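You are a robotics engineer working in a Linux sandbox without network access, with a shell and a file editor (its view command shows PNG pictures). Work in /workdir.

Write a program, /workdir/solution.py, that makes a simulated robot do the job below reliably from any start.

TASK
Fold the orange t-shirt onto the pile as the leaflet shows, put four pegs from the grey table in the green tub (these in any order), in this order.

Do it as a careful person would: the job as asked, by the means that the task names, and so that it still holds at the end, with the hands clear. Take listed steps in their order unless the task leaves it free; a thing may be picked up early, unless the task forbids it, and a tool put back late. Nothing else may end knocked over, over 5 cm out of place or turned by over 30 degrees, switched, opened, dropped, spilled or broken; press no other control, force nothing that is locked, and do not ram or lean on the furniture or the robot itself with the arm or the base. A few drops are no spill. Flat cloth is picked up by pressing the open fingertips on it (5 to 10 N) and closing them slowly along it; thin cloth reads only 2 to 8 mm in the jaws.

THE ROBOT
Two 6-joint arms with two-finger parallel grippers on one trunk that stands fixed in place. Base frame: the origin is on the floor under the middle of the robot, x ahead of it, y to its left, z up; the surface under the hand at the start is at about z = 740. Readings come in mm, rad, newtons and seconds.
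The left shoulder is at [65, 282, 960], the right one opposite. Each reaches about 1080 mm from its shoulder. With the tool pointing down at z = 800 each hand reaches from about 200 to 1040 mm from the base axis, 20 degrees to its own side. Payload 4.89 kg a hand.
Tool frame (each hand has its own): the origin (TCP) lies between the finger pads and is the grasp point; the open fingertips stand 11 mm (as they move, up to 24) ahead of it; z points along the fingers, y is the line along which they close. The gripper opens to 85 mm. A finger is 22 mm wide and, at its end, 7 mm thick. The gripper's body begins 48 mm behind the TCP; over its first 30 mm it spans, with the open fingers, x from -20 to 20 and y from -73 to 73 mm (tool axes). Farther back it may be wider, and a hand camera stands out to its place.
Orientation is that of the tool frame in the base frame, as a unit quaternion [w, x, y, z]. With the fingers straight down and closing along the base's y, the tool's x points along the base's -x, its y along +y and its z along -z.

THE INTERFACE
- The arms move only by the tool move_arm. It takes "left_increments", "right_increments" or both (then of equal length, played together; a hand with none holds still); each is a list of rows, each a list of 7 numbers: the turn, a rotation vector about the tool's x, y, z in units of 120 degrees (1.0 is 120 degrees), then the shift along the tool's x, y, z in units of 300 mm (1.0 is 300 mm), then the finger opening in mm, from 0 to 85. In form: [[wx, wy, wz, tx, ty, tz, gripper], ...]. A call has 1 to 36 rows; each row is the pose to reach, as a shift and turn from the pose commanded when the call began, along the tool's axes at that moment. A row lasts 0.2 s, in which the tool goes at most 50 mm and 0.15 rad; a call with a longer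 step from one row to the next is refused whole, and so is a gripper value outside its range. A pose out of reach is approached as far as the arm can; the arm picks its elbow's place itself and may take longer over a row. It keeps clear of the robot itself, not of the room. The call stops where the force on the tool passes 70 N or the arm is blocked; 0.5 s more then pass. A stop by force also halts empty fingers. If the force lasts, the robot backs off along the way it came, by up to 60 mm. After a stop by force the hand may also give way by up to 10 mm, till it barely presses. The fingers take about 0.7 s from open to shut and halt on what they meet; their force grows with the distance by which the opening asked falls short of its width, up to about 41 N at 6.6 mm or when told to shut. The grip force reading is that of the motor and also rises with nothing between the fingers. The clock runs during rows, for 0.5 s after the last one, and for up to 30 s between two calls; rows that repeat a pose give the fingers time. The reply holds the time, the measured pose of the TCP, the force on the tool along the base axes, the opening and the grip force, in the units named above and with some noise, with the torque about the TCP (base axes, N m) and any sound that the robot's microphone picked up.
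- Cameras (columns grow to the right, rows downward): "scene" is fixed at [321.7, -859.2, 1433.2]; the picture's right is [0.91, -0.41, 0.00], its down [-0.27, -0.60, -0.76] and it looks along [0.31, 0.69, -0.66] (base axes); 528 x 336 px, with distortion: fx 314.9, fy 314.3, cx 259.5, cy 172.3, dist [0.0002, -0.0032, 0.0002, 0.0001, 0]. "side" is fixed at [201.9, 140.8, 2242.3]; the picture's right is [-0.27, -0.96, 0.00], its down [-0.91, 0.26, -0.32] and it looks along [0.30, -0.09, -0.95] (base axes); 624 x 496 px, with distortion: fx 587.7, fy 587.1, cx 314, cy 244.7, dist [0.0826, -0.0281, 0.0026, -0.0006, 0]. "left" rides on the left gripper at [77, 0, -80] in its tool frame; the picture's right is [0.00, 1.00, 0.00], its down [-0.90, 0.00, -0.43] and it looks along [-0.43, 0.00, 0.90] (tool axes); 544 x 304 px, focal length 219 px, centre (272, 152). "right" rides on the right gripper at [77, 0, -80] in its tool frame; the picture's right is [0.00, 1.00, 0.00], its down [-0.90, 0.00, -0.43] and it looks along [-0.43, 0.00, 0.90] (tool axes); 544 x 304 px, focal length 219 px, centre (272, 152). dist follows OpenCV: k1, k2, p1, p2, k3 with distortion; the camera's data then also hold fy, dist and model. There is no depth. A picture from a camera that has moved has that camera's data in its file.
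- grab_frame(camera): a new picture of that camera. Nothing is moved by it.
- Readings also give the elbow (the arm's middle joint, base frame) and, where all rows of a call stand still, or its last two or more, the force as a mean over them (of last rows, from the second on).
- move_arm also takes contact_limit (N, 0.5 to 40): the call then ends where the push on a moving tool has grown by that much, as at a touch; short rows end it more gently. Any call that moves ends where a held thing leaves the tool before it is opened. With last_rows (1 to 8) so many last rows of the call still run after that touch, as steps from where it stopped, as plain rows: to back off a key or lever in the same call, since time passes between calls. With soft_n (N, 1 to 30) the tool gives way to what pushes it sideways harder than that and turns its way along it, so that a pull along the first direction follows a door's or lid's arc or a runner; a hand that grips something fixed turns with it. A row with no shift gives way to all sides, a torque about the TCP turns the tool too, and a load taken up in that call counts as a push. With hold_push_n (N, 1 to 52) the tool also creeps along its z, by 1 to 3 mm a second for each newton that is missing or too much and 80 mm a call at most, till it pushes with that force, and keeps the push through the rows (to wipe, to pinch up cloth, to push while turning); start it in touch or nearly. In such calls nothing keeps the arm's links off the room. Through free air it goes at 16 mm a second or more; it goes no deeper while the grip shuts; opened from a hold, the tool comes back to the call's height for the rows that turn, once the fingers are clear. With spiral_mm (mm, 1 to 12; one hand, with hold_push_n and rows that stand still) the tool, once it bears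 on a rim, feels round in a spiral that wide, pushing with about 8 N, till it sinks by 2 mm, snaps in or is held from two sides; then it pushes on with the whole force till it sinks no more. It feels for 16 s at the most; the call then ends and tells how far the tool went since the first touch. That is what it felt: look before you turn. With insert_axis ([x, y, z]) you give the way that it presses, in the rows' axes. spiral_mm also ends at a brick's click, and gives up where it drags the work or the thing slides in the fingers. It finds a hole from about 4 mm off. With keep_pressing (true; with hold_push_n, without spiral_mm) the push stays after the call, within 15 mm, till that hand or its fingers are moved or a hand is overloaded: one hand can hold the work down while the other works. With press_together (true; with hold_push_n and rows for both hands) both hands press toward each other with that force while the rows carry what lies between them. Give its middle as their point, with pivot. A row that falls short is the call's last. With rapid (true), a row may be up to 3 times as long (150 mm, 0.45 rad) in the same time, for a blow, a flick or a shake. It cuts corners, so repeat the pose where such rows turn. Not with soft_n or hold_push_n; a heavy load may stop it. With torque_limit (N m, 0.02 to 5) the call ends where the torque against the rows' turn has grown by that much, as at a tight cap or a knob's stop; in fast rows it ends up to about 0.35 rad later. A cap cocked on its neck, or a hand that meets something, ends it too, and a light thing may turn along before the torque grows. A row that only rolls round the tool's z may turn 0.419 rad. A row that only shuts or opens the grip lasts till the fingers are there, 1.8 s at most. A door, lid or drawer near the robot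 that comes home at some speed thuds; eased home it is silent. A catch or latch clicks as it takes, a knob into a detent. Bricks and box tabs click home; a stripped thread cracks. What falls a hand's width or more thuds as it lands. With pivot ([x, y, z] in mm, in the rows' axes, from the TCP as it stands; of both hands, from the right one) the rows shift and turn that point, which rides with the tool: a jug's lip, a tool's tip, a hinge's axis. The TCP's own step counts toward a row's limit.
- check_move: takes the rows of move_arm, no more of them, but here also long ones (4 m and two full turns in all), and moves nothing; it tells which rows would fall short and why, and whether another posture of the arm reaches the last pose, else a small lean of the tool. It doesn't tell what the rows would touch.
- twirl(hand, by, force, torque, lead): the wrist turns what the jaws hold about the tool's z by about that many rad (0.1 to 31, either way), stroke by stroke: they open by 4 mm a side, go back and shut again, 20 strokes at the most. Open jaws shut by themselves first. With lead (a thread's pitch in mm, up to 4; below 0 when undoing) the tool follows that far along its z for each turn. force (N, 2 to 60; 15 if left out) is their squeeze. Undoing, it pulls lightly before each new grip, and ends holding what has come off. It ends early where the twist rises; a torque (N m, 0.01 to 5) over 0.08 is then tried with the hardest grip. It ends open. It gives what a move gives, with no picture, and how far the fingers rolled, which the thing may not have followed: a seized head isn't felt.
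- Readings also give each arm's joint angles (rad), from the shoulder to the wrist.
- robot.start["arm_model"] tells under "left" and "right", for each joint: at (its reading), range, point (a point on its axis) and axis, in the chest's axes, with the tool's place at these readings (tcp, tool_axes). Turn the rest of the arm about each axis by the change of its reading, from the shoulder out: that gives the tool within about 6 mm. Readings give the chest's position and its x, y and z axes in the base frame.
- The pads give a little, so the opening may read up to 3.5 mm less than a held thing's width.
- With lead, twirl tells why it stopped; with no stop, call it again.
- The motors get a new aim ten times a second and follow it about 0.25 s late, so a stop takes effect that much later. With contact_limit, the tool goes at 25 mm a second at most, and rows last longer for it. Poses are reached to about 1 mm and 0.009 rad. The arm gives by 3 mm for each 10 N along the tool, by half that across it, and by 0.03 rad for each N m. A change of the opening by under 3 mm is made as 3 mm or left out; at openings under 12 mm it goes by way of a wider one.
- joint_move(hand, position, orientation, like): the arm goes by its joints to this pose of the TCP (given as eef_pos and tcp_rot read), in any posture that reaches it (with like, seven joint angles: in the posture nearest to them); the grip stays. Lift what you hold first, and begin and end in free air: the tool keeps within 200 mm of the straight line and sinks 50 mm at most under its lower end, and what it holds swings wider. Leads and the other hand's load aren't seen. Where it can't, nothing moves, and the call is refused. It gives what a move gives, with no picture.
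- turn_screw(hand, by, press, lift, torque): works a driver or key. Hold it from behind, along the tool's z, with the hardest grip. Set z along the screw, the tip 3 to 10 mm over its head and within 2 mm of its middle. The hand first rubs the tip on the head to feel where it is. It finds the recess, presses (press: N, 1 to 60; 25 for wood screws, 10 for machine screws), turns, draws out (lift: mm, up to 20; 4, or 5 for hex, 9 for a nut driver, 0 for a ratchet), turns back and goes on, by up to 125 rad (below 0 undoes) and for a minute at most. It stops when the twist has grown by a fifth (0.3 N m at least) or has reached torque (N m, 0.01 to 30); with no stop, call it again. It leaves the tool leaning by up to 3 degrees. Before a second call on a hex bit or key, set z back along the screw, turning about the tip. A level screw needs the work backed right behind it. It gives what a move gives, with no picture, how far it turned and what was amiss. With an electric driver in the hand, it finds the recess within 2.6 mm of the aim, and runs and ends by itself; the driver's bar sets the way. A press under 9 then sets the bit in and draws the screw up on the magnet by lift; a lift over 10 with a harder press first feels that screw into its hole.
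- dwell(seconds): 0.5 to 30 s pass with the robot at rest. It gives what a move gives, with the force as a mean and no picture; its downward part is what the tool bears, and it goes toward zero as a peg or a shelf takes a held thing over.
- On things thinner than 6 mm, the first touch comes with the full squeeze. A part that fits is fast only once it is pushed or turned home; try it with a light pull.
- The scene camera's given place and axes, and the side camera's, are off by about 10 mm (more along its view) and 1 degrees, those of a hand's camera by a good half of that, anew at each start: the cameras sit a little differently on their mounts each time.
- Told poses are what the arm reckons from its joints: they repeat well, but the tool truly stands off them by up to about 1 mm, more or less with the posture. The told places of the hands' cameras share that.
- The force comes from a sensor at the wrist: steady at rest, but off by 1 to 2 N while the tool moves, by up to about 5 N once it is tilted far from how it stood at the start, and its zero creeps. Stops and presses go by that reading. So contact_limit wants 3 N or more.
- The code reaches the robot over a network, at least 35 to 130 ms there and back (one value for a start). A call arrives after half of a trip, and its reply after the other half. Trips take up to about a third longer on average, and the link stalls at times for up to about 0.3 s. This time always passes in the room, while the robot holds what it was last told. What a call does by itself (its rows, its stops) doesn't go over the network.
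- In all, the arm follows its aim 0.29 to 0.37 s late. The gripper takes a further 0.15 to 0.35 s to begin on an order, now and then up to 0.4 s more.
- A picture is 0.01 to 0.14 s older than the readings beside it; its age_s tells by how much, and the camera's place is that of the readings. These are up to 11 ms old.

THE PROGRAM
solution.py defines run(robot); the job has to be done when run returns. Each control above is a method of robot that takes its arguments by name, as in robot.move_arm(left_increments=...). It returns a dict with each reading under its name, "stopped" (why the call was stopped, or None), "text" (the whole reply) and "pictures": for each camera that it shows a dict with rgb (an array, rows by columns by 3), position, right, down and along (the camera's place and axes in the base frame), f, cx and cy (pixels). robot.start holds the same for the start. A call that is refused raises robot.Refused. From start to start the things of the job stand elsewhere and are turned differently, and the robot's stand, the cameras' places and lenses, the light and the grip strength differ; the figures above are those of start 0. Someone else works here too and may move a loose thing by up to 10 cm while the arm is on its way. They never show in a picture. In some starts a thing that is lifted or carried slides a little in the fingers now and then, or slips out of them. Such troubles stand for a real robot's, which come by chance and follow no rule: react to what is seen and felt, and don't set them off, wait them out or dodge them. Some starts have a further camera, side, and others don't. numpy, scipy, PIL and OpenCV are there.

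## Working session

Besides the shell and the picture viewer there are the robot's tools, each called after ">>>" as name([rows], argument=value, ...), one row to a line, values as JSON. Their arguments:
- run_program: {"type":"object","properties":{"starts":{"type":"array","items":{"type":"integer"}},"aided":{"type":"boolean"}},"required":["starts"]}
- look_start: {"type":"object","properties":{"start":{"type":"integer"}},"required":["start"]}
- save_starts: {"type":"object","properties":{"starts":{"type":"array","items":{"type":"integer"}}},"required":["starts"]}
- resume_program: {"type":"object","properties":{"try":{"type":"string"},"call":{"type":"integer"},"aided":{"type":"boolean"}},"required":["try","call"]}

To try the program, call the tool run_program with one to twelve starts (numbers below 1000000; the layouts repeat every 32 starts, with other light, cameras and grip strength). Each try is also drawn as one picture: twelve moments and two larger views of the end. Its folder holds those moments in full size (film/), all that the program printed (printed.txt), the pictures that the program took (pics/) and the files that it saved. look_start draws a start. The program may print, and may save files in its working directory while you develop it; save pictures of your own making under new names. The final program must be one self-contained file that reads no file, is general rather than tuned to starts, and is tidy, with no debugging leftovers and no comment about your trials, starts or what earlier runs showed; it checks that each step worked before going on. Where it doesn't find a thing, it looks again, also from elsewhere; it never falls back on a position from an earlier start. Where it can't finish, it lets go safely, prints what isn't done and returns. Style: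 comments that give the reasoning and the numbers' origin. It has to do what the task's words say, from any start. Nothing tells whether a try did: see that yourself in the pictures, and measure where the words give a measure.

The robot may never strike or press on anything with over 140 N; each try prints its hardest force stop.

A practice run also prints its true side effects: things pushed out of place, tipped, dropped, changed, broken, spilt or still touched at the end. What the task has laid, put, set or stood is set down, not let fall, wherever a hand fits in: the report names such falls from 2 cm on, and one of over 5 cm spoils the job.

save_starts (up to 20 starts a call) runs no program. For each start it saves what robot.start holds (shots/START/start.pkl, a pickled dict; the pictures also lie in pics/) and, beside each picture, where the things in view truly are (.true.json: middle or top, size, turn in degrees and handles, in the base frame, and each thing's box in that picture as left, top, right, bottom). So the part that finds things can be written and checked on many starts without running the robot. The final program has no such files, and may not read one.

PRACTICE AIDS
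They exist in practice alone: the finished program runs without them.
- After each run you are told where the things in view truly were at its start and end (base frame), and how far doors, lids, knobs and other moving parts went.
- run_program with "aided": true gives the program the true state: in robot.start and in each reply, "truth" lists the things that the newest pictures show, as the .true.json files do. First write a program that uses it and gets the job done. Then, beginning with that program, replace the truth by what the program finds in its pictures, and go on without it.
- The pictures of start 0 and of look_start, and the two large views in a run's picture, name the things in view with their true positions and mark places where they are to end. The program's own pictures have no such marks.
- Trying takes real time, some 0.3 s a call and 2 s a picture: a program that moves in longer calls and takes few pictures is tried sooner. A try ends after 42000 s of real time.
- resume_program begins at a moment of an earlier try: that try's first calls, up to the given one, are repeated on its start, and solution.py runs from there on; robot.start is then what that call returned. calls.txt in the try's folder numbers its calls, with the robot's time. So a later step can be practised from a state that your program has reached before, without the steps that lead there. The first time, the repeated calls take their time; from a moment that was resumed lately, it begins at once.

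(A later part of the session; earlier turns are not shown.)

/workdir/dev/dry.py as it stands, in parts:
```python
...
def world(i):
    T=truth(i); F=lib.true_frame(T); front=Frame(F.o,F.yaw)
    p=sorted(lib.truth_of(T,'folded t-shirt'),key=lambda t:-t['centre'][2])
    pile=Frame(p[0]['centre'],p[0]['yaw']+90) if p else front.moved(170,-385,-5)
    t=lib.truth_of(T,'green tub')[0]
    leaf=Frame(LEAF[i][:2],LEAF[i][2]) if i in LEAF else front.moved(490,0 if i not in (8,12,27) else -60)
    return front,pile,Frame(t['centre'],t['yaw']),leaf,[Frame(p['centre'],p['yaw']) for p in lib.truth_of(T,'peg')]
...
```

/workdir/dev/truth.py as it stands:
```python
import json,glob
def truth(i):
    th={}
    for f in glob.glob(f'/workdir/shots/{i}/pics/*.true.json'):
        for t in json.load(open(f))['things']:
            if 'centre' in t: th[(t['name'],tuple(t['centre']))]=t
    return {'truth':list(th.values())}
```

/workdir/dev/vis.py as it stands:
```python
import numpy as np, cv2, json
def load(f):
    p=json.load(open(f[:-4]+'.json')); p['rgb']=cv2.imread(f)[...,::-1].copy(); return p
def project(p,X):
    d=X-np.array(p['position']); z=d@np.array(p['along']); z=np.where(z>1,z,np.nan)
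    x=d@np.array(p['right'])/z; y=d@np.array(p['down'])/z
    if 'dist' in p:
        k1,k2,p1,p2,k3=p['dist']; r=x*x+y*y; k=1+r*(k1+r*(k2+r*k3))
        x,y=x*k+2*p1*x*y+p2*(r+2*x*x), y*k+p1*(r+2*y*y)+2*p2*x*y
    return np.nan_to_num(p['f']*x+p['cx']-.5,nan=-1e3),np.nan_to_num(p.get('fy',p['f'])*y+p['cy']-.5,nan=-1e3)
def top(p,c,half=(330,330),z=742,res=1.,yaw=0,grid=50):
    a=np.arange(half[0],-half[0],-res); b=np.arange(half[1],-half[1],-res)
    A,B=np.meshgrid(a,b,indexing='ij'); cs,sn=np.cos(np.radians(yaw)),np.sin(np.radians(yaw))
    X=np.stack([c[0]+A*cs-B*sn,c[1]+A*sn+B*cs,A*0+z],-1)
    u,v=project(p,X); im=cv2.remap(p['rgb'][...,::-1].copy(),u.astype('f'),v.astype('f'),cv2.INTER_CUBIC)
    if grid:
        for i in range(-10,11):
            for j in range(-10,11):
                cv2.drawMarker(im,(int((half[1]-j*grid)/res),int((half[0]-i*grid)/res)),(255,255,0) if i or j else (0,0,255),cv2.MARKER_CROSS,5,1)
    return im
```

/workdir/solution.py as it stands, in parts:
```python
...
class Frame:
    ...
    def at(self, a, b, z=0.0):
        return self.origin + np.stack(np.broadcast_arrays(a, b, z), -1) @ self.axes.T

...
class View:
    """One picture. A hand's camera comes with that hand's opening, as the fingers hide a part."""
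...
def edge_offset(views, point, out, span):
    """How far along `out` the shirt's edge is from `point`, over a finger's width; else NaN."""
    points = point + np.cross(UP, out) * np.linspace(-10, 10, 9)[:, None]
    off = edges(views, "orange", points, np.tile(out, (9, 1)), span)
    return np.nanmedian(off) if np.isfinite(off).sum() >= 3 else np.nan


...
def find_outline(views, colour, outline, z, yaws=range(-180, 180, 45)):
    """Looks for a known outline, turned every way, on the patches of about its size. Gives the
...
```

```bash
cd /workdir; cat src/c_arms.py src/d_place.py
```

```text
# ---------------------------------------------------------------------------------------- arms

# The arms are kept this far apart: the robot halts them at up to 10 mm in `arm_shape`'s terms.
APART = 22
# The front corner of the plate that the arms stand on, fitted to where check_move halts a hand.
PLATE = vec(174, 555, 791)


class Pose(namedtuple("Pose", "place axes opening")):
    """Place of the TCP, tool axes (as columns) and the opening asked."""

    @property
    def tip(self):
        return self.place + self.axes[:, 2] * fingertip(self.opening)

    @property
    def droop(self):
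        """How far the fingertips' lowest corner is under their middle."""
        return 11 * abs(self.axes[2, 0]) + (self.opening / 2 + 7) * abs(self.axes[2, 1])


def pose_at(tip, axes, opening=0.0):
    return Pose(tip - axes[:, 2] * fingertip(opening), axes, opening)


def resting(point, axes, opening=0.0):
    """The pose with the fingertips over `point`, and their lowest corner at its height."""
    return pose_at(point + UP * Pose(point, axes, opening).droop, axes, opening)


def upright(hand, closing, lean=0.0):
    """Tool axes with the fingers down, closing along `closing`; the wrist leans that way by `lean`.

    The camera goes toward the robot and the hand's own side, away from the other hand; this also
    keeps the last joint within its range.
    """
    y = closing if np.cross(UP, closing) @ vec(-1, 0.6 * SIDE[hand], 0) > 0 else -closing
    return turn(np.cross(UP, closing), lean) @ np.c_[np.cross(UP, y), y, -UP]


def shoulder(hand):
    return vec(60, 420 * SIDE[hand], 960)


def nearer_hand(frame):
    return min(HANDS, key=lambda hand: np.linalg.norm(shoulder(hand) - frame.origin))


def arm_plane(hand, pose):
    """The wrist's middle, the point before it that the arm has to reach, and the directions
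    ahead and to the left of the arm's upright plane. The lengths are those of `arm_model`."""
    wrist = pose.place - 242 * pose.axes[:, 2]
    way = wrist - shoulder(hand)
    aside = np.degrees(np.arcsin(134 / max(134, np.hypot(*way[:2]))))
    ahead, left, _ = turn(UP, heading(way) + SIDE[hand] * aside).T
    return wrist, wrist - 100 * unit(np.cross(pose.axes[:, 2], left)), ahead, left


def spare_reach(hand, pose):
    """How far the arm is from being stretched out (817 mm), folded onto itself (165 mm) or halted
    at the plate, less 15 mm. It also has to stay 90 mm ahead of its first axis, or that would have
    to whirl."""
    _, knuckle, ahead, _ = arm_plane(hand, pose)
    out, up = (knuckle - shoulder(hand)) @ np.c_[ahead, UP]
    middles, radii = arm_shape(hand, pose)
    off_plate = np.linalg.norm(np.maximum(0, np.abs(middles) - PLATE), axis=1) - radii
    return min(802 - np.hypot(out, up), np.hypot(out, up) - 172, off_plate.min() - 15, out - 90)


def tilt(pose):
    return np.degrees(np.arccos(min(1, -pose.axes[2, 2])))


def arm_shape(hand, pose):
    """The arm as rows of balls: their middles and radii."""
    wrist, knuckle, ahead, left = arm_plane(hand, pose)
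    base, out, (x, y, z) = shoulder(hand), SIDE[hand] * left, pose.axes.T
    far, high = (knuckle - base) @ np.c_[ahead, UP]
    span = np.clip(np.hypot(far, high), 40, 816)
    rise = np.arctan2(high, far) + np.arccos((425 ** 2 + span ** 2 - 392 ** 2) / (850 * span))
    elbow, tcp = base + 425 * (ahead * np.cos(rise) + UP * np.sin(rise)), pose.place
    links = [(base - 158 * out - 25 * ahead, base - 158 * out + 25 * ahead, 66),
             (base - 150 * out, elbow - 150 * out, 60), (elbow - 160 * out, elbow - 20 * out, 62),
             (elbow - 7 * out, knuckle + 127 * out, 42),
             (knuckle + 150 * out, knuckle + 120 * out, 56), (knuckle + 120 * out, knuckle, 44),
             (knuckle + 0.28 * (knuckle - wrist), wrist, 42), (wrist - 31 * z, tcp - 100 * z, 42),
             (tcp - 80 * z, tcp - 85 * z + 77 * x, 24)]
    for s in (y, -y):
        pad = s * (pose.opening / 2 + 3)
        links += [(pose.tip + pad - 8 * z, tcp + pad - 20 * z, 9),
                  (tcp + pad + 6 * s - 28 * z, tcp + 50 * s - 68 * z, 16)]
    starts, ends, radii = (np.array(column) for column in zip(*links))
    middles = starts + (ends - starts) * np.linspace(0, 1, 10)[:, None, None]
    return middles.reshape(-1, 3), np.tile(radii, 10)


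def gap(poses):
    """The least distance between the two arms."""
    (p, r), (q, s) = (arm_shape(hand, poses[hand]) for hand in HANDS)
    return (cdist(p, q) - r[:, None] - s).min()


def clearance(room, hand, pose):
    """The least distance between an arm and the points of `room`; 40 mm if it is more. Shut jaws
    are taken to hold a peg, which lies level and stands out by up to 70 mm."""
    middles, radii = arm_shape(hand, pose)
    if pose.opening == 0:
        peg = pose.tip + unit(np.cross(UP, pose.axes[:, 1])) * np.linspace(-62, 62, 11)[:, None]
        middles, radii = np.vstack([middles, peg]), np.r_[radii, [9] * len(peg)]
    return min(40, (room.query(middles, distance_upper_bound=100)[0] - radii).min())


def shortfalls(poses, others, apart=APART):
    """How far the poses (hand: pose) are out of reach, and how far the arms are too close to each
    other. A hand without a pose is as in `others`, if it is there."""
    both = {**others, **poses}
    margins = [spare_reach(*item) for item in poses.items()]
    return np.minimum(0, margins + [0.4 * (gap(both) - apart) if len(both) == 2 else 0])


def eased(goals, others, apart=APART):
    """The goals, leaned about their fingertips as little as it takes to have no shortfalls."""

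    def leaned(x):
        leans = Rotation.from_rotvec(np.c_[x.reshape(-1, 2), np.zeros(len(goals))], degrees=True)
        return {hand: pose_at(pose.tip, lean @ pose.axes, pose.opening)
                for (hand, pose), lean in zip(goals.items(), leans.as_matrix())}

    def faults(x):
        return np.r_[x / 10, shortfalls(leaned(x), others, apart)]

    if not shortfalls(goals, others, apart).any():
        return goals
    # The search starts from the poses as asked or from upright ones, whichever is less amiss.
    righted = np.degrees([np.cross(UP, pose.axes[:, 2])[:2] for pose in goals.values()]).ravel()
    x = min(0 * righted, righted.round(), key=lambda x: np.linalg.norm(faults(x)))
    return leaned(least_squares(faults, x, max_nfev=40, ftol=1e-3).x)


def steps(start, ways, speed=240, apart=APART):
    """Rows (hand: pose) that lead the hands from `start` through their ways' poses together.
    The poses are eased, unless `apart` is None."""
    rows = []
    for poses in zip(*ways.values()):
        goals = eased(dict(zip(ways, poses)), start, apart) if apart else dict(zip(ways, poses))
        legs = {hand: (start[hand], goal, Rotation.from_matrix(start[hand].axes.T @ goal.axes))
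                for hand, goal in goals.items()}
        # A row lasts 0.2 s and may turn by 0.15 rad.
        count = int(1 + max(max(np.linalg.norm(q.place - p.place) / (0.2 * speed),
                                twist.magnitude() / 0.147) for p, q, twist in legs.values()))
        for f in np.arange(1, count + 1) / count:
            rows.append({})
            for hand, (p, q, twist) in legs.items():
                axes = p.axes @ Rotation.from_rotvec(twist.as_rotvec() * f).as_matrix()
                rows[-1][hand] = Pose(p.place + (q.place - p.place) * f, axes,
                                      p.opening + (q.opening - p.opening) * f)
        start = {**start, **goals}
    return rows


class Arms:
    """Moves the hands by poses in the base frame and takes their cameras' pictures."""

    def __init__(self, robot):
        self.robot, self.reply = robot, robot.start
        self.pose = {hand: self.measured(hand, 85.0) for hand in HANDS}
        self.mounts = {hand: np.zeros(6) for hand in HANDS}

    def measured(self, hand, opening):
        w, x, y, z = self.reply[hand + "_tcp_rot"]
        axes = Rotation.from_quat([x, y, z, w]).as_matrix()
        return Pose(vec(*self.reply[hand + "_eef_pos"]), axes, opening)

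    def width(self, hand):
        return self.reply[hand + "_grip_width"]

    def increment(self, hand, pose):
        """The row of move_arm for a pose: turns count in 120 degrees, shifts in 300 mm."""
        place, axes, _ = self.pose[hand]
        twist = Rotation.from_matrix(axes.T @ pose.axes).as_rotvec() / np.radians(120)
        shift = (pose.place - place) @ axes / 300
        return np.r_[twist, shift, np.clip(pose.opening, 0, 85)].tolist()

    def go(self, ways, speed=240, apart=APART, **options):
        """Leads each hand through its list of poses. Only a call that feels may end elsewhere."""
        feels = "hold_push_n" in options or "contact_limit" in options
        carries = any(self.width(hand) > 1.5 and not any(pose.opening for pose in way)
                      for hand, way in ways.items())
        rows = steps(self.pose, ways, speed, apart)
        for part in np.array_split(rows, -(-len(rows) // 36)):
            self.reply = self.robot.move_arm(**options, **{
                hand + "_increments": [self.increment(hand, row[hand]) for row in part]
                for hand in ways})
            self.pose.update(part[-1])
            now = {hand: self.measured(hand, self.pose[hand].opening) for hand in ways}
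            off = [max(np.linalg.norm(now[h].place - row[h].place) for h in ways) for row in rows]
            short = any(np.linalg.norm(now[h].place - self.pose[h].place) > 10 for h in ways)
            if feels or short or self.reply["stopped"]:
                self.pose.update(now)
                rest = {hand: [row[hand] for row in rows[np.argmin(off):]] for hand in ways}
                if "other arm" in self.reply["text"] and apart and apart < 50:
                    # The rest of the way is gone with the arms leaned farther apart.
                    return self.go(rest, speed, apart + 15, **options)
                if "left the tool" in self.reply["text"] and not carries:
                    # The robot also stops as it draws back from what both fingers only touched.
                    return self.go(rest, speed, apart, **options)
                if not feels:
                    raise Trouble(f"a move ended early ({self.reply['stopped'] or 'fell short'})")

    def view(self, hand):
        """A picture from a hand that rests in free air. What it read there is where it was told
        to be, so this also mends the reckoning after a touch."""
        self.pose[hand] = self.pose[hand]._replace(place=vec(*self.reply[hand + "_eef_pos"]))
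        picture = self.robot.grab_frame(camera=hand)["pictures"][hand]
        return View(picture, min(self.width(hand), 85), self.mounts[hand])

    def travel(self, goals, room, height, vias=()):
        """Takes hands to their goals with the fingertips at least `height` above the table.

        Of the ways tried (hands together or in turn, straight or by one of `vias`, low or over
        everything) it takes the shortest that keeps clear of the other arm and of `room`.
        """

        def way(hand, z, via):
            start, goal = self.pose[hand], goals[hand]
            first, last = (level(pose.tip, max(z, pose.tip[2] - TABLE)) for pose in (start, goal))
            middle = (first + last) / 2 if via is None else level(via, z)
            half = Rotation.from_matrix([start.axes, goal.axes]).mean().as_matrix()
            return [pose_at(first, start.axes, start.opening), pose_at(middle, half, goal.opening),
                    pose_at(last, goal.axes, goal.opening), goal]

        def margin(poses, moving):
            return min(2 * gap(poses) - 20, *(clearance(room, h, poses[h]) for h in moving),
                       *(10 * (spare_reach(h, poses[h]) + 5) for h in moving))

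        def rate(plan, limit):
            """Each row costs 1, and steeply more where less than 20 mm are to spare."""
            poses, cost, closest = self.pose, 0, np.inf
            for ways in plan:
                for row in steps(poses, ways):
                    poses = {**poses, **row}
                    spare = margin(poses, row)
                    cost, closest = cost + 1 + max(0, 5 - spare / 4) ** 3, min(closest, spare)
                    if cost >= limit:
                        return np.inf, closest
            return cost, closest

        goals, best, least, closest = eased(goals, self.pose), None, np.inf, -np.inf
        for z, via in product((height, LEAFLET_TOP + 50), (None, *vias)):
            together = {hand: way(hand, z, via) for hand in goals}
            in_turn = [{hand: together[hand]} for hand in goals]
            for plan in [[together], in_turn, in_turn[::-1]][:2 * len(goals) - 1]:
                if closest < 20:
                    cost, spare = rate(plan, least)
                    if cost < least:
                        best, least, closest = plan, cost, spare
        # The balls are some 10 mm fatter than the arm, and a tight place may always be left.
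        if closest < min(0, margin(self.pose, goals)) - 12:
            raise Trouble("no free way for the arm")
        for ways in best:
            self.go(ways)


# ----------------------------------------------------------------------------------- workplace

SHIRT_UNDONE = "the shirt does not lie neatly on the pile"
PEGS_UNDONE = "not all pegs are in the tub"
PILE_ASTRAY = "the pile is not back in its place"


class Workplace:
    """The arms, where the things were last seen, and what is still to be done."""

    def __init__(self, robot):
        self.robot, self.arms = robot, Arms(robot)
        # `front` is at the middle of the shirt's near edge, with u away from the robot.
        self.front = self.shirt = self.pile = self.tub = self.leaflet = None
        self.pegs, self.pile_top, self.farthest = [], PILE_TOP, 0
        self.undone = {SHIRT_UNDONE, PEGS_UNDONE}

    def room(self, *more, pegs=True):
        """All that the arms must keep off, as a tree of points."""
        parts = [vec(0, 0, 0), *more] + [block(PEG, peg, PEG_TOP) for peg in self.pegs if pegs]
        if self.pile:
            parts.append(block(PILE * 1.08, self.pile, self.pile_top))
        if self.tub:
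            parts.append(block(TUB, self.tub, TUB_TOP))
        if self.leaflet:
            # The stand is a solid wedge, so that no way leads through it.
            depth, b, z = np.mgrid[0:1:14j, -1:1:43j, 0:LEAFLET_TOP:28j].reshape(3, -1)
            a = LEAFLET_SLOPE * z + depth * LEAFLET_DEPTH * (1 - z / LEAFLET_TOP)
            parts.append(self.leaflet.at(a, b * (LEAFLET_HALF + 5), z))
            # A screen stands behind the table: little is known to be free past the last thing.
            self.farthest = max(self.farthest, np.vstack(parts)[:, 0].max())
            screen = Frame((self.farthest + 20, 0), 0)
            parts.append(screen.at(0, *np.mgrid[-999:999:20, 0:700:20].reshape(2, -1)))
        return cKDTree(np.vstack(parts))

    def travel(self, goals, height=110):
        self.arms.travel(goals, self.room(), height)

    def waiting(self, *hands):
        """Poses that have hands out of the way, each on its own side."""
        return {hand: pose_at(self.front.at(150, SIDE[hand] * 380, 220),
                              upright(hand, self.front.v), 60) for hand in hands}

    def stand_by(self, *hands):
        self.travel(self.waiting(*hands))

    def look(self, frame, *places, hands=HANDS):
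        """Pictures from the camera places (a, b, z, yaw) in `frame`, which the right hand mirrors.

        The hands tilt back by 12 degrees, so that the cameras look more nearly straight down.
        """
        views = []
        for a, b, z, yaw in places:
            goals = {}
            for hand in hands:
                axes = turn(UP, frame.yaw + SIDE[hand] * yaw) @ turn(vec(0, 1, 0), 180 + 12)
                tcp = frame.at(a, SIDE[hand] * b, z) - axes @ CAMERA
                goals[hand] = Pose(tcp, axes, 85)
            self.travel(goals)
            views += [self.arms.view(hand) for hand in hands]
        return views

    def find_shirt(self):
        """Finds the spread shirt, and sets the hands' cameras right by it."""
        views = [View(picture, 85 if camera in HANDS else None)
                 for camera, picture in self.robot.start["pictures"].items()]
        for _ in range(3):
            found = [patch for view in views for patch in patches([view], "orange", 1.5, 3)]
            middle = max(found, key=len).mean(0) if found else vec(600, 0, TABLE)
            views = self.look(Frame(middle, 0), (-90, 200, 480, 0))
            shirt, share = find_outline(views, "orange", SHIRT, 1.5)
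            if share > 0.45:
                break
        else:
            raise Trouble("no spread orange t-shirt is to be seen")
        self.front = shirt.moved(SHIRT_LENGTH, 0, 180)
        if abs(self.front.yaw) > 45:
            raise Trouble("the shirt's hem is not toward the robot")
        views = self.look(self.front, (130, 200, 480, 0), (200, 240, 340, -90), (30, 170, 260, -45))
        self.shirt, self.arms.mounts = calibrate(list(zip(HANDS * 3, views)), shirt)
        self.front = self.shirt.moved(SHIRT_LENGTH, 0, 180)

    def look_round(self, shift=0):
        """Finds pile, tub, leaflet and pegs. With `shift` the cameras stand elsewhere."""
        places = [(80, 420), (290, 420), (500, 420), (450, 140)]
        views = self.look(self.front, *[(a - shift, b - shift, 470, 0) for a, b in places])
        pile, share = find_outline(views[:4], "blue", PILE, PILE_TOP - 8)
        self.pile = pile if share > 0.5 else self.pile
        tub, share = find_outline(views, "green", TUB, TUB_TOP)
        self.tub = tub if share > 0.5 else self.tub
        self.leaflet = find_leaflet(views[-2:], self.front.moved(SHIRT_LENGTH)) or self.leaflet
        # Of each peg the sighting from the nearest camera is kept. Those in the tub are done, and
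        # the leaflet's stand has a foot of the same colour.
        sightings = [(np.linalg.norm(peg.origin - view.place), peg)
                     for view in views for peg in find_pegs(view)]
        self.pegs = []
        for _, peg in sorted(sightings, key=lambda sighting: sighting[0]):
            free = all(depth_in(outline, frame, peg.origin[None])[0] < -5
                       for outline, frame in ((TUB, self.tub), (STAND, self.leaflet)) if frame)
            if free and all(np.linalg.norm(peg.origin - p.origin) > 18 for p in self.pegs):
                self.pegs.append(peg)

    def find_things(self):
        for shift in (0, 60, -40):
            self.look_round(shift)
            if self.pile and self.tub and self.leaflet:
                return
        raise Trouble("the pile, the green tub or the leaflet is not to be seen")

    def see_shirt(self, outline, z, least=0.55):
        """Fits an outline to the shirt, looking from elsewhere if less than the share `least` of
        its rim fits. Gives the views."""
        half = outline[:, 0].max() / 2
        middle = Frame(self.shirt.at(half, 0), self.front.yaw)
        for place in ((-90, 170, 200 + 1.3 * half, 0), (-130, 200, 480, -20)):
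            views = self.look(middle, place)
            frame, share = fit_outline(views, "orange", outline, self.shirt, z)
            if share <= least:
                frame, share = find_outline(views, "orange", outline, z, [self.shirt.yaw])
            if share > least:
                self.shirt = frame
                return views
        raise Trouble("the shirt has not the shape that it should have now")

    def let_go(self):
        """Lowers what a hand still holds till it touches, opens, and draws the hands up."""
        arms = self.arms
        for hand in HANDS:
            pose = arms.pose[hand]
            if pose.opening < 1.5 < arms.width(hand):
                low = pose_at(level(pose.tip, 3), pose.axes)
                arms.go({hand: [low]}, contact_limit=5)
            pose = arms.pose[hand]._replace(opening=max(pose.opening, 30))
            high = level(pose.tip, max(150, pose.tip[2] - TABLE))
            arms.go({hand: [pose] * 3 + [pose_at(high, pose.axes, pose.opening)]})
```

```bash
cd /workdir; cat dev/finals2.py dev/stages2.py dev/build.sh dev/sub.py; ls runs/038_start971802 runs/038_start971802/pics runs/038_start971802/film; cat runs/038_start971802/calls.txt | head -120
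```

```text
"""pile and tub as the program last saw them, from the pictures alone"""
import sys,glob,json; sys.path[:0]=['/workdir','/workdir/dev']
from vis import *
from dry import world
out,run=sys.argv[1:3]; ims=[]
for s in sys.argv[3:]:
    front,pile,tub,leaf,pegs=world(int(s)%32); F=sorted(f for f in glob.glob(f'runs/{run}_start{s}/pics/*.png') if 'left' in f or 'right' in f)
    J=[json.load(open(f[:-4]+'.json')) for f in F]
    over=[f for f,j in zip(F,J) if abs(j['position'][2]-1140)<3 and np.hypot(*(np.array(j['position'][:2])-pile.origin[:2]))<130]
    near=lambda c:min(zip(F[-8:],J[-8:]),key=lambda t:np.hypot(*(np.array(t[1]['position'][:2])+np.array(t[1]['along'][:2])*300-c[:2])))[0]
    f=over[-1] if over else near(pile.origin)
    im=top(load(f),pile.origin,(150,135),798,1.,pile.yaw,grid=0); cv2.rectangle(im,(135-94,150-114),(135+94,150+114),(255,0,0),1)
    t=top(load(near(tub.origin)),tub.origin,(85,135),765,1.,tub.yaw+90,grid=0)
    cv2.putText(im,s,(3,14),0,.5,(0,0,0),1); ims.append(np.vstack([im,t]))
k=min(len(ims),6)
while len(ims)%k: ims.append(ims[0]*0)
cv2.imwrite(out,np.vstack([np.hstack(ims[i:i+k]) for i in range(0,len(ims),k)]))
"""strip, packet and pile from the pictures alone: out run starts..."""
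import sys,glob,json; sys.path[:0]=['/workdir','/workdir/dev']
from vis import *
import solution as S
from dry import world
def stage_pics(run,s):
    F=sorted(f for f in glob.glob(f'runs/{run}_start{s}/pics/*.png') if 'left' in f or 'right' in f); J=[json.load(open(f[:-4]+'.json')) for f in F]
    pk=[k for k,j in enumerate(J) if k>18 and abs(j['position'][2]-1079)<4 and abs(J[k-1]['position'][2]-1079)<4 and 'right' in F[k] and 'left' in F[k-1]][0]
    st=[k for k,j in enumerate(J[:pk]) if abs(j['position'][2]-1221.4)<3 and abs(J[k-1]['position'][2]-1221.4)<3 and 'right' in F[k] and 'left' in F[k-1]]
    return [(F[k-1],F[k]) for k in st[-2:]+[pk]],F,J
def widths(V,fr,As,z):
    o=[]
    for a in As:
        o.append([S.edge_offset(V,fr.at(a,s*94.5,z),s*fr.v,35) for s in (1,-1)])
    return np.array(o)
if __name__=='__main__':
    out,run=sys.argv[1:3]; ims=[]
    for s in sys.argv[3:]:
        front=world(int(s)%32)[0]; P,F,J=stage_pics(run,s); col=[]
        for (l,r),(shape,z,L) in zip(P[1:],((S.STRIP,4,433),(S.PACKET,10,214))):
            V=[S.View(load(f),85) for f in (l,r)]; fr,sh=S.find_outline(V,'orange',shape,z,[front.yaw])
            im=top(load(l),fr.at(L/2,0),(L/2+35,130),740+z,1.,fr.yaw,grid=0); cv2.rectangle(im,(130-94,35),(130+94,35+L),(255,0,0),1); col.append(im)
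            w=widths(V,fr,(30,70,130,200,300,380,420) if L>300 else (30,50,70,130,200),z); print(s,'strip ' if L>300 else 'packet','L',w[:,0].round(),'R',w[:,1].round())
        im=np.vstack(col); cv2.putText(im,s,(3,14),0,.5,(0,0,0),1); ims.append(im)
    cv2.imwrite(out,np.hstack(ims))
#!/bin/bash
# usage: build.sh [overlay ...]
cd /workdir; cat src/*.py "$@" > solution.py; python -m pyflakes solution.py 2>/dev/null; python -c "import solution"
def sub(f,a,b):
    f='/workdir/src/'+f; s=open(f).read(); assert s.count(a)==1,(f,s.count(a),a[:80]); open(f,'w').write(s.replace(a,b))
def subdef(f,name,new):
    """replace a top-level def/class (up to the next top-level statement)"""
    import re
    f='/workdir/src/'+f; s=open(f).read(); m=re.search(r'^(def|class) '+name+r'\b.*?(?=^\S|\Z)',s,re.S|re.M); assert m,name
    tail='\n\n\n' if m.end()<len(s) else '\n'
    open(f,'w').write(s[:m.start()]+(new.strip('\n')+tail if new else '')+s[m.end():])
runs/038_start971802:
calls.txt
film
film.png
pics
printed.txt
solution.py

runs/038_start971802/film:
00_0s.png
01_19s.png
02_47s.png
03_67s.png
04_94s.png
05_113s.png
06_144s.png
07_172s.png
08_216s.png
09_257s.png
10_327s.png
11_370s.png

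runs/038_start971802/pics:
000_left.json
000_left.png
000_right.json
000_right.png
000_scene.json
000_scene.png
000_side.json
000_side.png
002_left.json
002_left.png
003_right.json
003_right.png
006_left.json
006_left.png
007_right.json
007_right.png
009_left.json
009_left.png
010_right.json
010_right.png
013_left.json
013_left.png
014_right.json
014_right.png
016_left.json
016_left.png
017_right.json
017_right.png
020_left.json
020_left.png
021_right.json
021_right.png
023_left.json
023_left.png
024_right.json
024_right.png
027_left.json
027_left.png
028_right.json
028_right.png
030_left.json
030_left.png
031_right.json
031_right.png
034_left.json
034_left.png
035_right.json
035_right.png
046_left.json
046_left.png
047_right.json
047_right.png
049_left.json
049_left.png
050_right.json
050_right.png
053_right.json
053_right.png
054_left.json
054_left.png
065_left.json
065_left.png
066_right.json
066_right.png
069_left.json
069_left.png
070_right.json
070_right.png
082_left.json
082_left.png
083_right.json
083_right.png
085_left.json
085_left.png
086_right.json
086_right.png
095_right.json
095_right.png
103_right.json
103_right.png
105_left.json
105_left.png
106_right.json
106_right.png
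109_left.json
109_left.png
110_right.json
110_right.png
121_right.json
121_right.png
130_right.json
130_right.png
132_left.json
132_left.png
133_right.json
133_right.png
135_left.json
135_left.png
136_right.json
136_right.png
139_left.json
139_left.png
140_right.json
140_right.png
142_left.json
142_left.png
143_right.json
143_right.png
146_left.json
146_left.png
153_left.json
153_left.png
159_left.json
159_left.png
167_left.json
167_left.png
174_right.json
174_right.png
185_left.json
185_left.png
192_left.json
192_left.png
199_right.json
199_right.png
210_left.json
210_left.png
217_left.json
217_left.png
222_left.json
222_left.png
223_right.json
223_right.png
226_left.json
226_left.png
227_right.json
227_right.png
229_left.json
229_left.png
230_right.json
230_right.png
232_left.json
232_left.png
233_right.json
233_right.png
1 3.9 s move_arm
2 3.9 s grab_frame
3 4.1 s grab_frame
4 5.9 s move_arm
5 6.0 s grab_frame
6 6.2 s grab_frame
7 9.9 s move_arm
8 10.0 s grab_frame
9 10.1 s grab_frame
10 12.6 s move_arm
11 12.7 s grab_frame
12 12.8 s grab_frame
13 15.8 s move_arm
14 15.9 s grab_frame
15 16.1 s grab_frame
16 18.5 s move_arm
17 18.6 s grab_frame
18 18.8 s grab_frame
19 21.4 s move_arm
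20 21.5 s grab_frame
21 21.6 s grab_frame
22 24.3 s move_arm
23 24.4 s grab_frame
24 24.5 s grab_frame
25 28.9 s move_arm
26 29.0 s grab_frame
27 29.1 s grab_frame
28 32.9 s move_arm
29 33.0 s grab_frame
30 33.2 s grab_frame
31 34.6 s move_arm
32 37.8 s move_arm
33 41.5 s move_arm
34 43.9 s move_arm
35 46.6 s move_arm
36 50.4 s move_arm
37 54.0 s move_arm
38 54.1 s grab_frame
39 54.3 s grab_frame
40 56.0 s move_arm
41 56.1 s grab_frame
42 56.2 s grab_frame
43 60.0 s move_arm
44 60.1 s grab_frame
45 60.3 s grab_frame
46 61.8 s move_arm
47 64.9 s move_arm
48 66.5 s move_arm
49 68.1 s move_arm
50 69.7 s move_arm
51 71.0 s move_arm
52 74.6 s move_arm
53 77.5 s move_arm
54 77.6 s grab_frame
55 77.7 s grab_frame
56 82.3 s move_arm
57 82.4 s grab_frame
58 82.5 s grab_frame
59 84.4 s move_arm
60 87.6 s move_arm
61 89.0 s move_arm
62 90.6 s move_arm
63 92.2 s move_arm
64 93.5 s move_arm
65 96.5 s move_arm
66 99.4 s move_arm
67 99.5 s grab_frame
68 99.6 s grab_frame
69 103.7 s move_arm
70 103.8 s grab_frame
71 104.0 s grab_frame
72 105.4 s move_arm
73 108.6 s move_arm
74 112.6 s move_arm
75 115.6 s move_arm
76 119.7 s move_arm
77 119.8 s grab_frame
78 126.7 s move_arm
79 129.7 s move_arm
80 133.1 s move_arm
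81 134.7 s move_arm
82 137.1 s move_arm
83 137.2 s grab_frame
84 140.0 s move_arm
85 140.1 s grab_frame
86 140.3 s grab_frame
87 144.1 s move_arm
88 144.2 s grab_frame
89 144.4 s grab_frame
90 146.0 s move_arm
91 149.2 s move_arm
92 152.0 s move_arm
93 158.1 s move_arm
94 163.6 s move_arm
95 165.5 s move_arm
96 170.1 s move_arm
97 172.1 s move_arm
98 172.2 s grab_frame
99 173.9 s move_arm
100 176.8 s move_arm
101 180.2 s move_arm
102 181.8 s move_arm
103 183.8 s move_arm
104 185.8 s move_arm
105 185.9 s grab_frame
106 188.0 s move_arm
107 188.1 s grab_frame
108 188.3 s grab_frame
109 190.8 s move_arm
110 190.8 s grab_frame
111 191.0 s grab_frame
112 193.6 s move_arm
113 193.7 s grab_frame
114 193.8 s grab_frame
115 196.5 s move_arm
116 196.6 s grab_frame
117 196.7 s grab_frame
118 200.9 s move_arm
119 203.2 s move_arm
120 203.3 s grab_frame
```

```bash
cd /workdir; cat dev/vis.py; cat runs/038_start971802/printed.txt; python dev/finals2.py /tmp/m.png 038 971802 677122 580471 904225 683851 470389 && echo ok
```

```text
import numpy as np, cv2, json
def load(f):
    p=json.load(open(f[:-4]+'.json')); p['rgb']=cv2.imread(f)[...,::-1].copy(); return p
def project(p,X):
    d=X-np.array(p['position']); z=d@np.array(p['along']); z=np.where(z>1,z,np.nan)
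    x=d@np.array(p['right'])/z; y=d@np.array(p['down'])/z
    if 'dist' in p:
        k1,k2,p1,p2,k3=p['dist']; r=x*x+y*y; k=1+r*(k1+r*(k2+r*k3))
        x,y=x*k+2*p1*x*y+p2*(r+2*x*x), y*k+p1*(r+2*y*y)+2*p2*x*y
    return np.nan_to_num(p['f']*x+p['cx']-.5,nan=-1e3),np.nan_to_num(p.get('fy',p['f'])*y+p['cy']-.5,nan=-1e3)
def top(p,c,half=(330,330),z=742,res=1.,yaw=0,grid=50):
    a=np.arange(half[0],-half[0],-res); b=np.arange(half[1],-half[1],-res)
    A,B=np.meshgrid(a,b,indexing='ij'); cs,sn=np.cos(np.radians(yaw)),np.sin(np.radians(yaw))
    X=np.stack([c[0]+A*cs-B*sn,c[1]+A*sn+B*cs,A*0+z],-1)
    u,v=project(p,X); im=cv2.remap(p['rgb'][...,::-1].copy(),u.astype('f'),v.astype('f'),cv2.INTER_CUBIC)
    if grid:
        for i in range(-10,11):
            for j in range(-10,11):
                cv2.drawMarker(im,(int((half[1]-j*grid)/res),int((half[0]-i*grid)/res)),(255,255,0) if i or j else (0,0,255),cv2.MARKER_CROSS,5,1)
    return im
The shirt's edges (near, far, right, left) are off the pile's by [ 4. -1. 16.  2.] mm.
The shirt is on the pile and the pegs are in the tub.
ok
```

View /tmp/m.png

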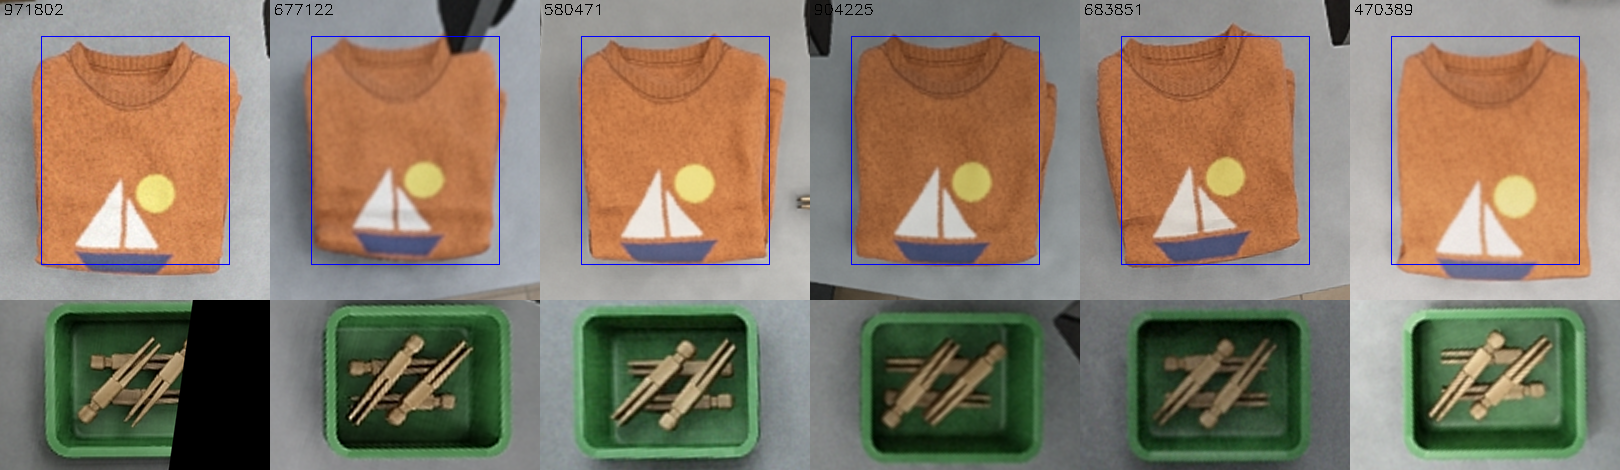

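```bash
cd /workdir; cat > dev/stages2.py <<'EOF'
"""strip, packet and pile from the pictures alone: out run starts..."""
import sys,glob,json,os; sys.path[:0]=['/workdir','/workdir/dev']
from vis import *
import solution as S
from dry import world
def groups(run,s):
    F=sorted(f for f in glob.glob(f'runs/{run}_start{s}/pics/*.png') if ('left' in f or 'right' in f) and '000_' not in f)
    G=[]
    for f in F:
        n=int(os.path.basename(f)[:3]); z=json.load(open(f[:-4]+'.json'))['position'][2]
        if G and n==G[-1][0]+1 and len(G[-1][1])==1: G[-1][1].append(f)
        else: G.append([n,[f],z])
    return G
def stage_pics(run,s):
    G=[g for g in groups(run,s) if g[2]>1000]
    k=[i for i,g in enumerate(G) if len(g[1])==1][0]
    pk=[i for i in range(k,len(G)) if len(G[i][1])==2][0]
    return G[k-3][1],G[k-2][1],G[k-1][1],G[pk][1],G[pk+1][1],G[pk-1][1]
def widths(V,fr,As,z):
    return np.array([[S.edge_offset(V,fr.at(a,s*94.5,z),s*fr.v,35) for s in (1,-1)] for a in As])
if __name__=='__main__':
    out,run=sys.argv[1:3]; ims=[]
    for s in sys.argv[3:]:
        front=world(int(s)%32)[0]; P=stage_pics(run,s); col=[]
        for pair,(shape,z,L) in zip(P[2:4],((S.STRIP,4,433),(S.PACKET,10,214))):
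            V=[S.View(load(f),85) for f in pair]; fr,sh=S.find_outline(V,'orange',shape,z,[front.yaw])
            im=top(load(pair[0]),fr.at(L/2,0),(L/2+35,130),740+z,1.,fr.yaw,grid=0); cv2.rectangle(im,(130-94,35),(130+94,35+L),(255,0,0),1); col.append(im)
            w=widths(V,fr,(30,70,130,200,260,320,380,420) if L>300 else (30,50,70,130,200),z); print(s,'strip ' if L>300 else 'packet','L',w[:,0].round(),'R',w[:,1].round())
        print('     ',open(f'runs/{run}_start{s}/printed.txt').readline()[-28:].strip())
        im=np.vstack(col); cv2.putText(im,s,(3,14),0,.5,(0,0,0),1); ims.append(im)
    cv2.imwrite(out,np.hstack(ims))
EOF
python dev/stages2.py /tmp/m2.png 038 791942 446431 534713 805832 907852 674543; python dev/stages2.py /tmp/m.png 038 971802 677122 580471 904225 683851 470389 && echo ok
```

```text
791942 strip  L [-0. -0. -3. -4. -3. -1.  0. -0.] R [-9. -6. -4. -2. -2. -0. -0. -2.]
791942 packet L [-1.  1. -1. -1. -2.] R [-2. -0. -0. -3. -4.]
      pile's by [4. 1. 4. 5.] mm.
446431 strip  L [-5. -4. -5. -4. -2.  1.  4.  5.] R [-8. -7. -6. -4.  1.  2.  2. -2.]
446431 packet L [-1. -4.  1. -0. -1.] R [ 5.  4.  2.  1. -2.]
      pile's by [2. 4. 3. 6.] mm.
534713 strip  L [-5. -6. -6. -7. -6. -1.  0.  1.] R [-8. -5. -3. -1. -0. -1. -1. -2.]
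534713 packet L [-3. -3. -3. -3. -3.] R [-2. -2. -3. -3. -4.]
      's by [ 3.  0. -1.  8.] mm.
805832 strip  L [-3. -3. -6. -5. -4. -3. -2. -2.] R [ -5.  -3.  -2.  -2.  -4.  -6.  -9. -12.]
805832 packet L [-5. -3. -5. -0. -2.] R [-1. -1. -1. -1. -2.]
      's by [ 3.  2.  1. 14.] mm.
907852 strip  L [-3. -2. -4. -3. -2. -1.  3.  1.] R [-4. -4. -3. -1. -1.  0.  0. -0.]
907852 packet L [-3.  1.  1. -1.  0.] R [-1.  4.  3.  1. -5.]
      pile's by [2. 7. 3. 6.] mm.
674543 strip  L [-3. -4. -6. -7. -3. -3. -1. -0.] R [-11.  -8.  -6.  -3.  -2.  -1.  -1.  -4.]
674543 packet L [-1. -2. -3. -4. -5.] R [-1. -2. -3. -4. -3.]
      pile's by [2. 5. 7. 9.] mm.
971802 strip  L [-11. -11. -13. -12.  -9.  -6.  -4.  -3.] R [-6. -5. -5. -3. -2. -3. -3. -5.]
971802 packet L [ -9.  -7.  -6.  -8. -10.] R [-1. -2. -2. -4. -5.]
      's by [ 4. -1. 16.  2.] mm.
677122 strip  L [-2. -2. -5. -6. -7.  4.  4.  3.] R [-7. -4. -3. -1. -0.  2.  1. -2.]
677122 packet L [-9. -1. -4.  2.  4.] R [-0. -2. -0. -0.  0.]
      's by [ 4.  1. 16.  6.] mm.
580471 strip  L [-8. -5. -4. -2. -1.  0.  0.  2.] R [ -6. -13.  -9.  -5.  -1.   1.   1.  -1.]
580471 packet L [-9.  1. -1. -0. -4.] R [-3. -1.  1.  1. -5.]
      's by [ 0.  1. 16.  3.] mm.
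904225 strip  L [-3. -3. -5. -5. -5.  4.  6. nan] R [-7. -3. -2. -2. -3.  4.  2.  0.]
904225 packet L [-4.  2.  0.  3. -4.] R [-1. -2. -0.  1.  3.]
      's by [ 4.  1. 13.  3.] mm.
683851 strip  L [-18. -15. -12.  -8.  -7.  -3.  -1.  -3.] R [-5. -4. -5. -2. -2. -1. -2. -4.]
683851 packet L [-7. -2. -3. -5. -8.] R [-5. -4. -4. -5. -5.]
      's by [ 2.  6.  1. 13.] mm.
470389 strip  L [-24. -21. -20. -18. -15.   2.   6.   8.] R [-3.  1.  0.  0. -2. 11.  8.  5.]
470389 packet L [-7. -7. -3.  1. -2.] R [-3. -4. -3. -1.  6.]
      's by [ 2. -1. -1. -2.] mm.
ok
```

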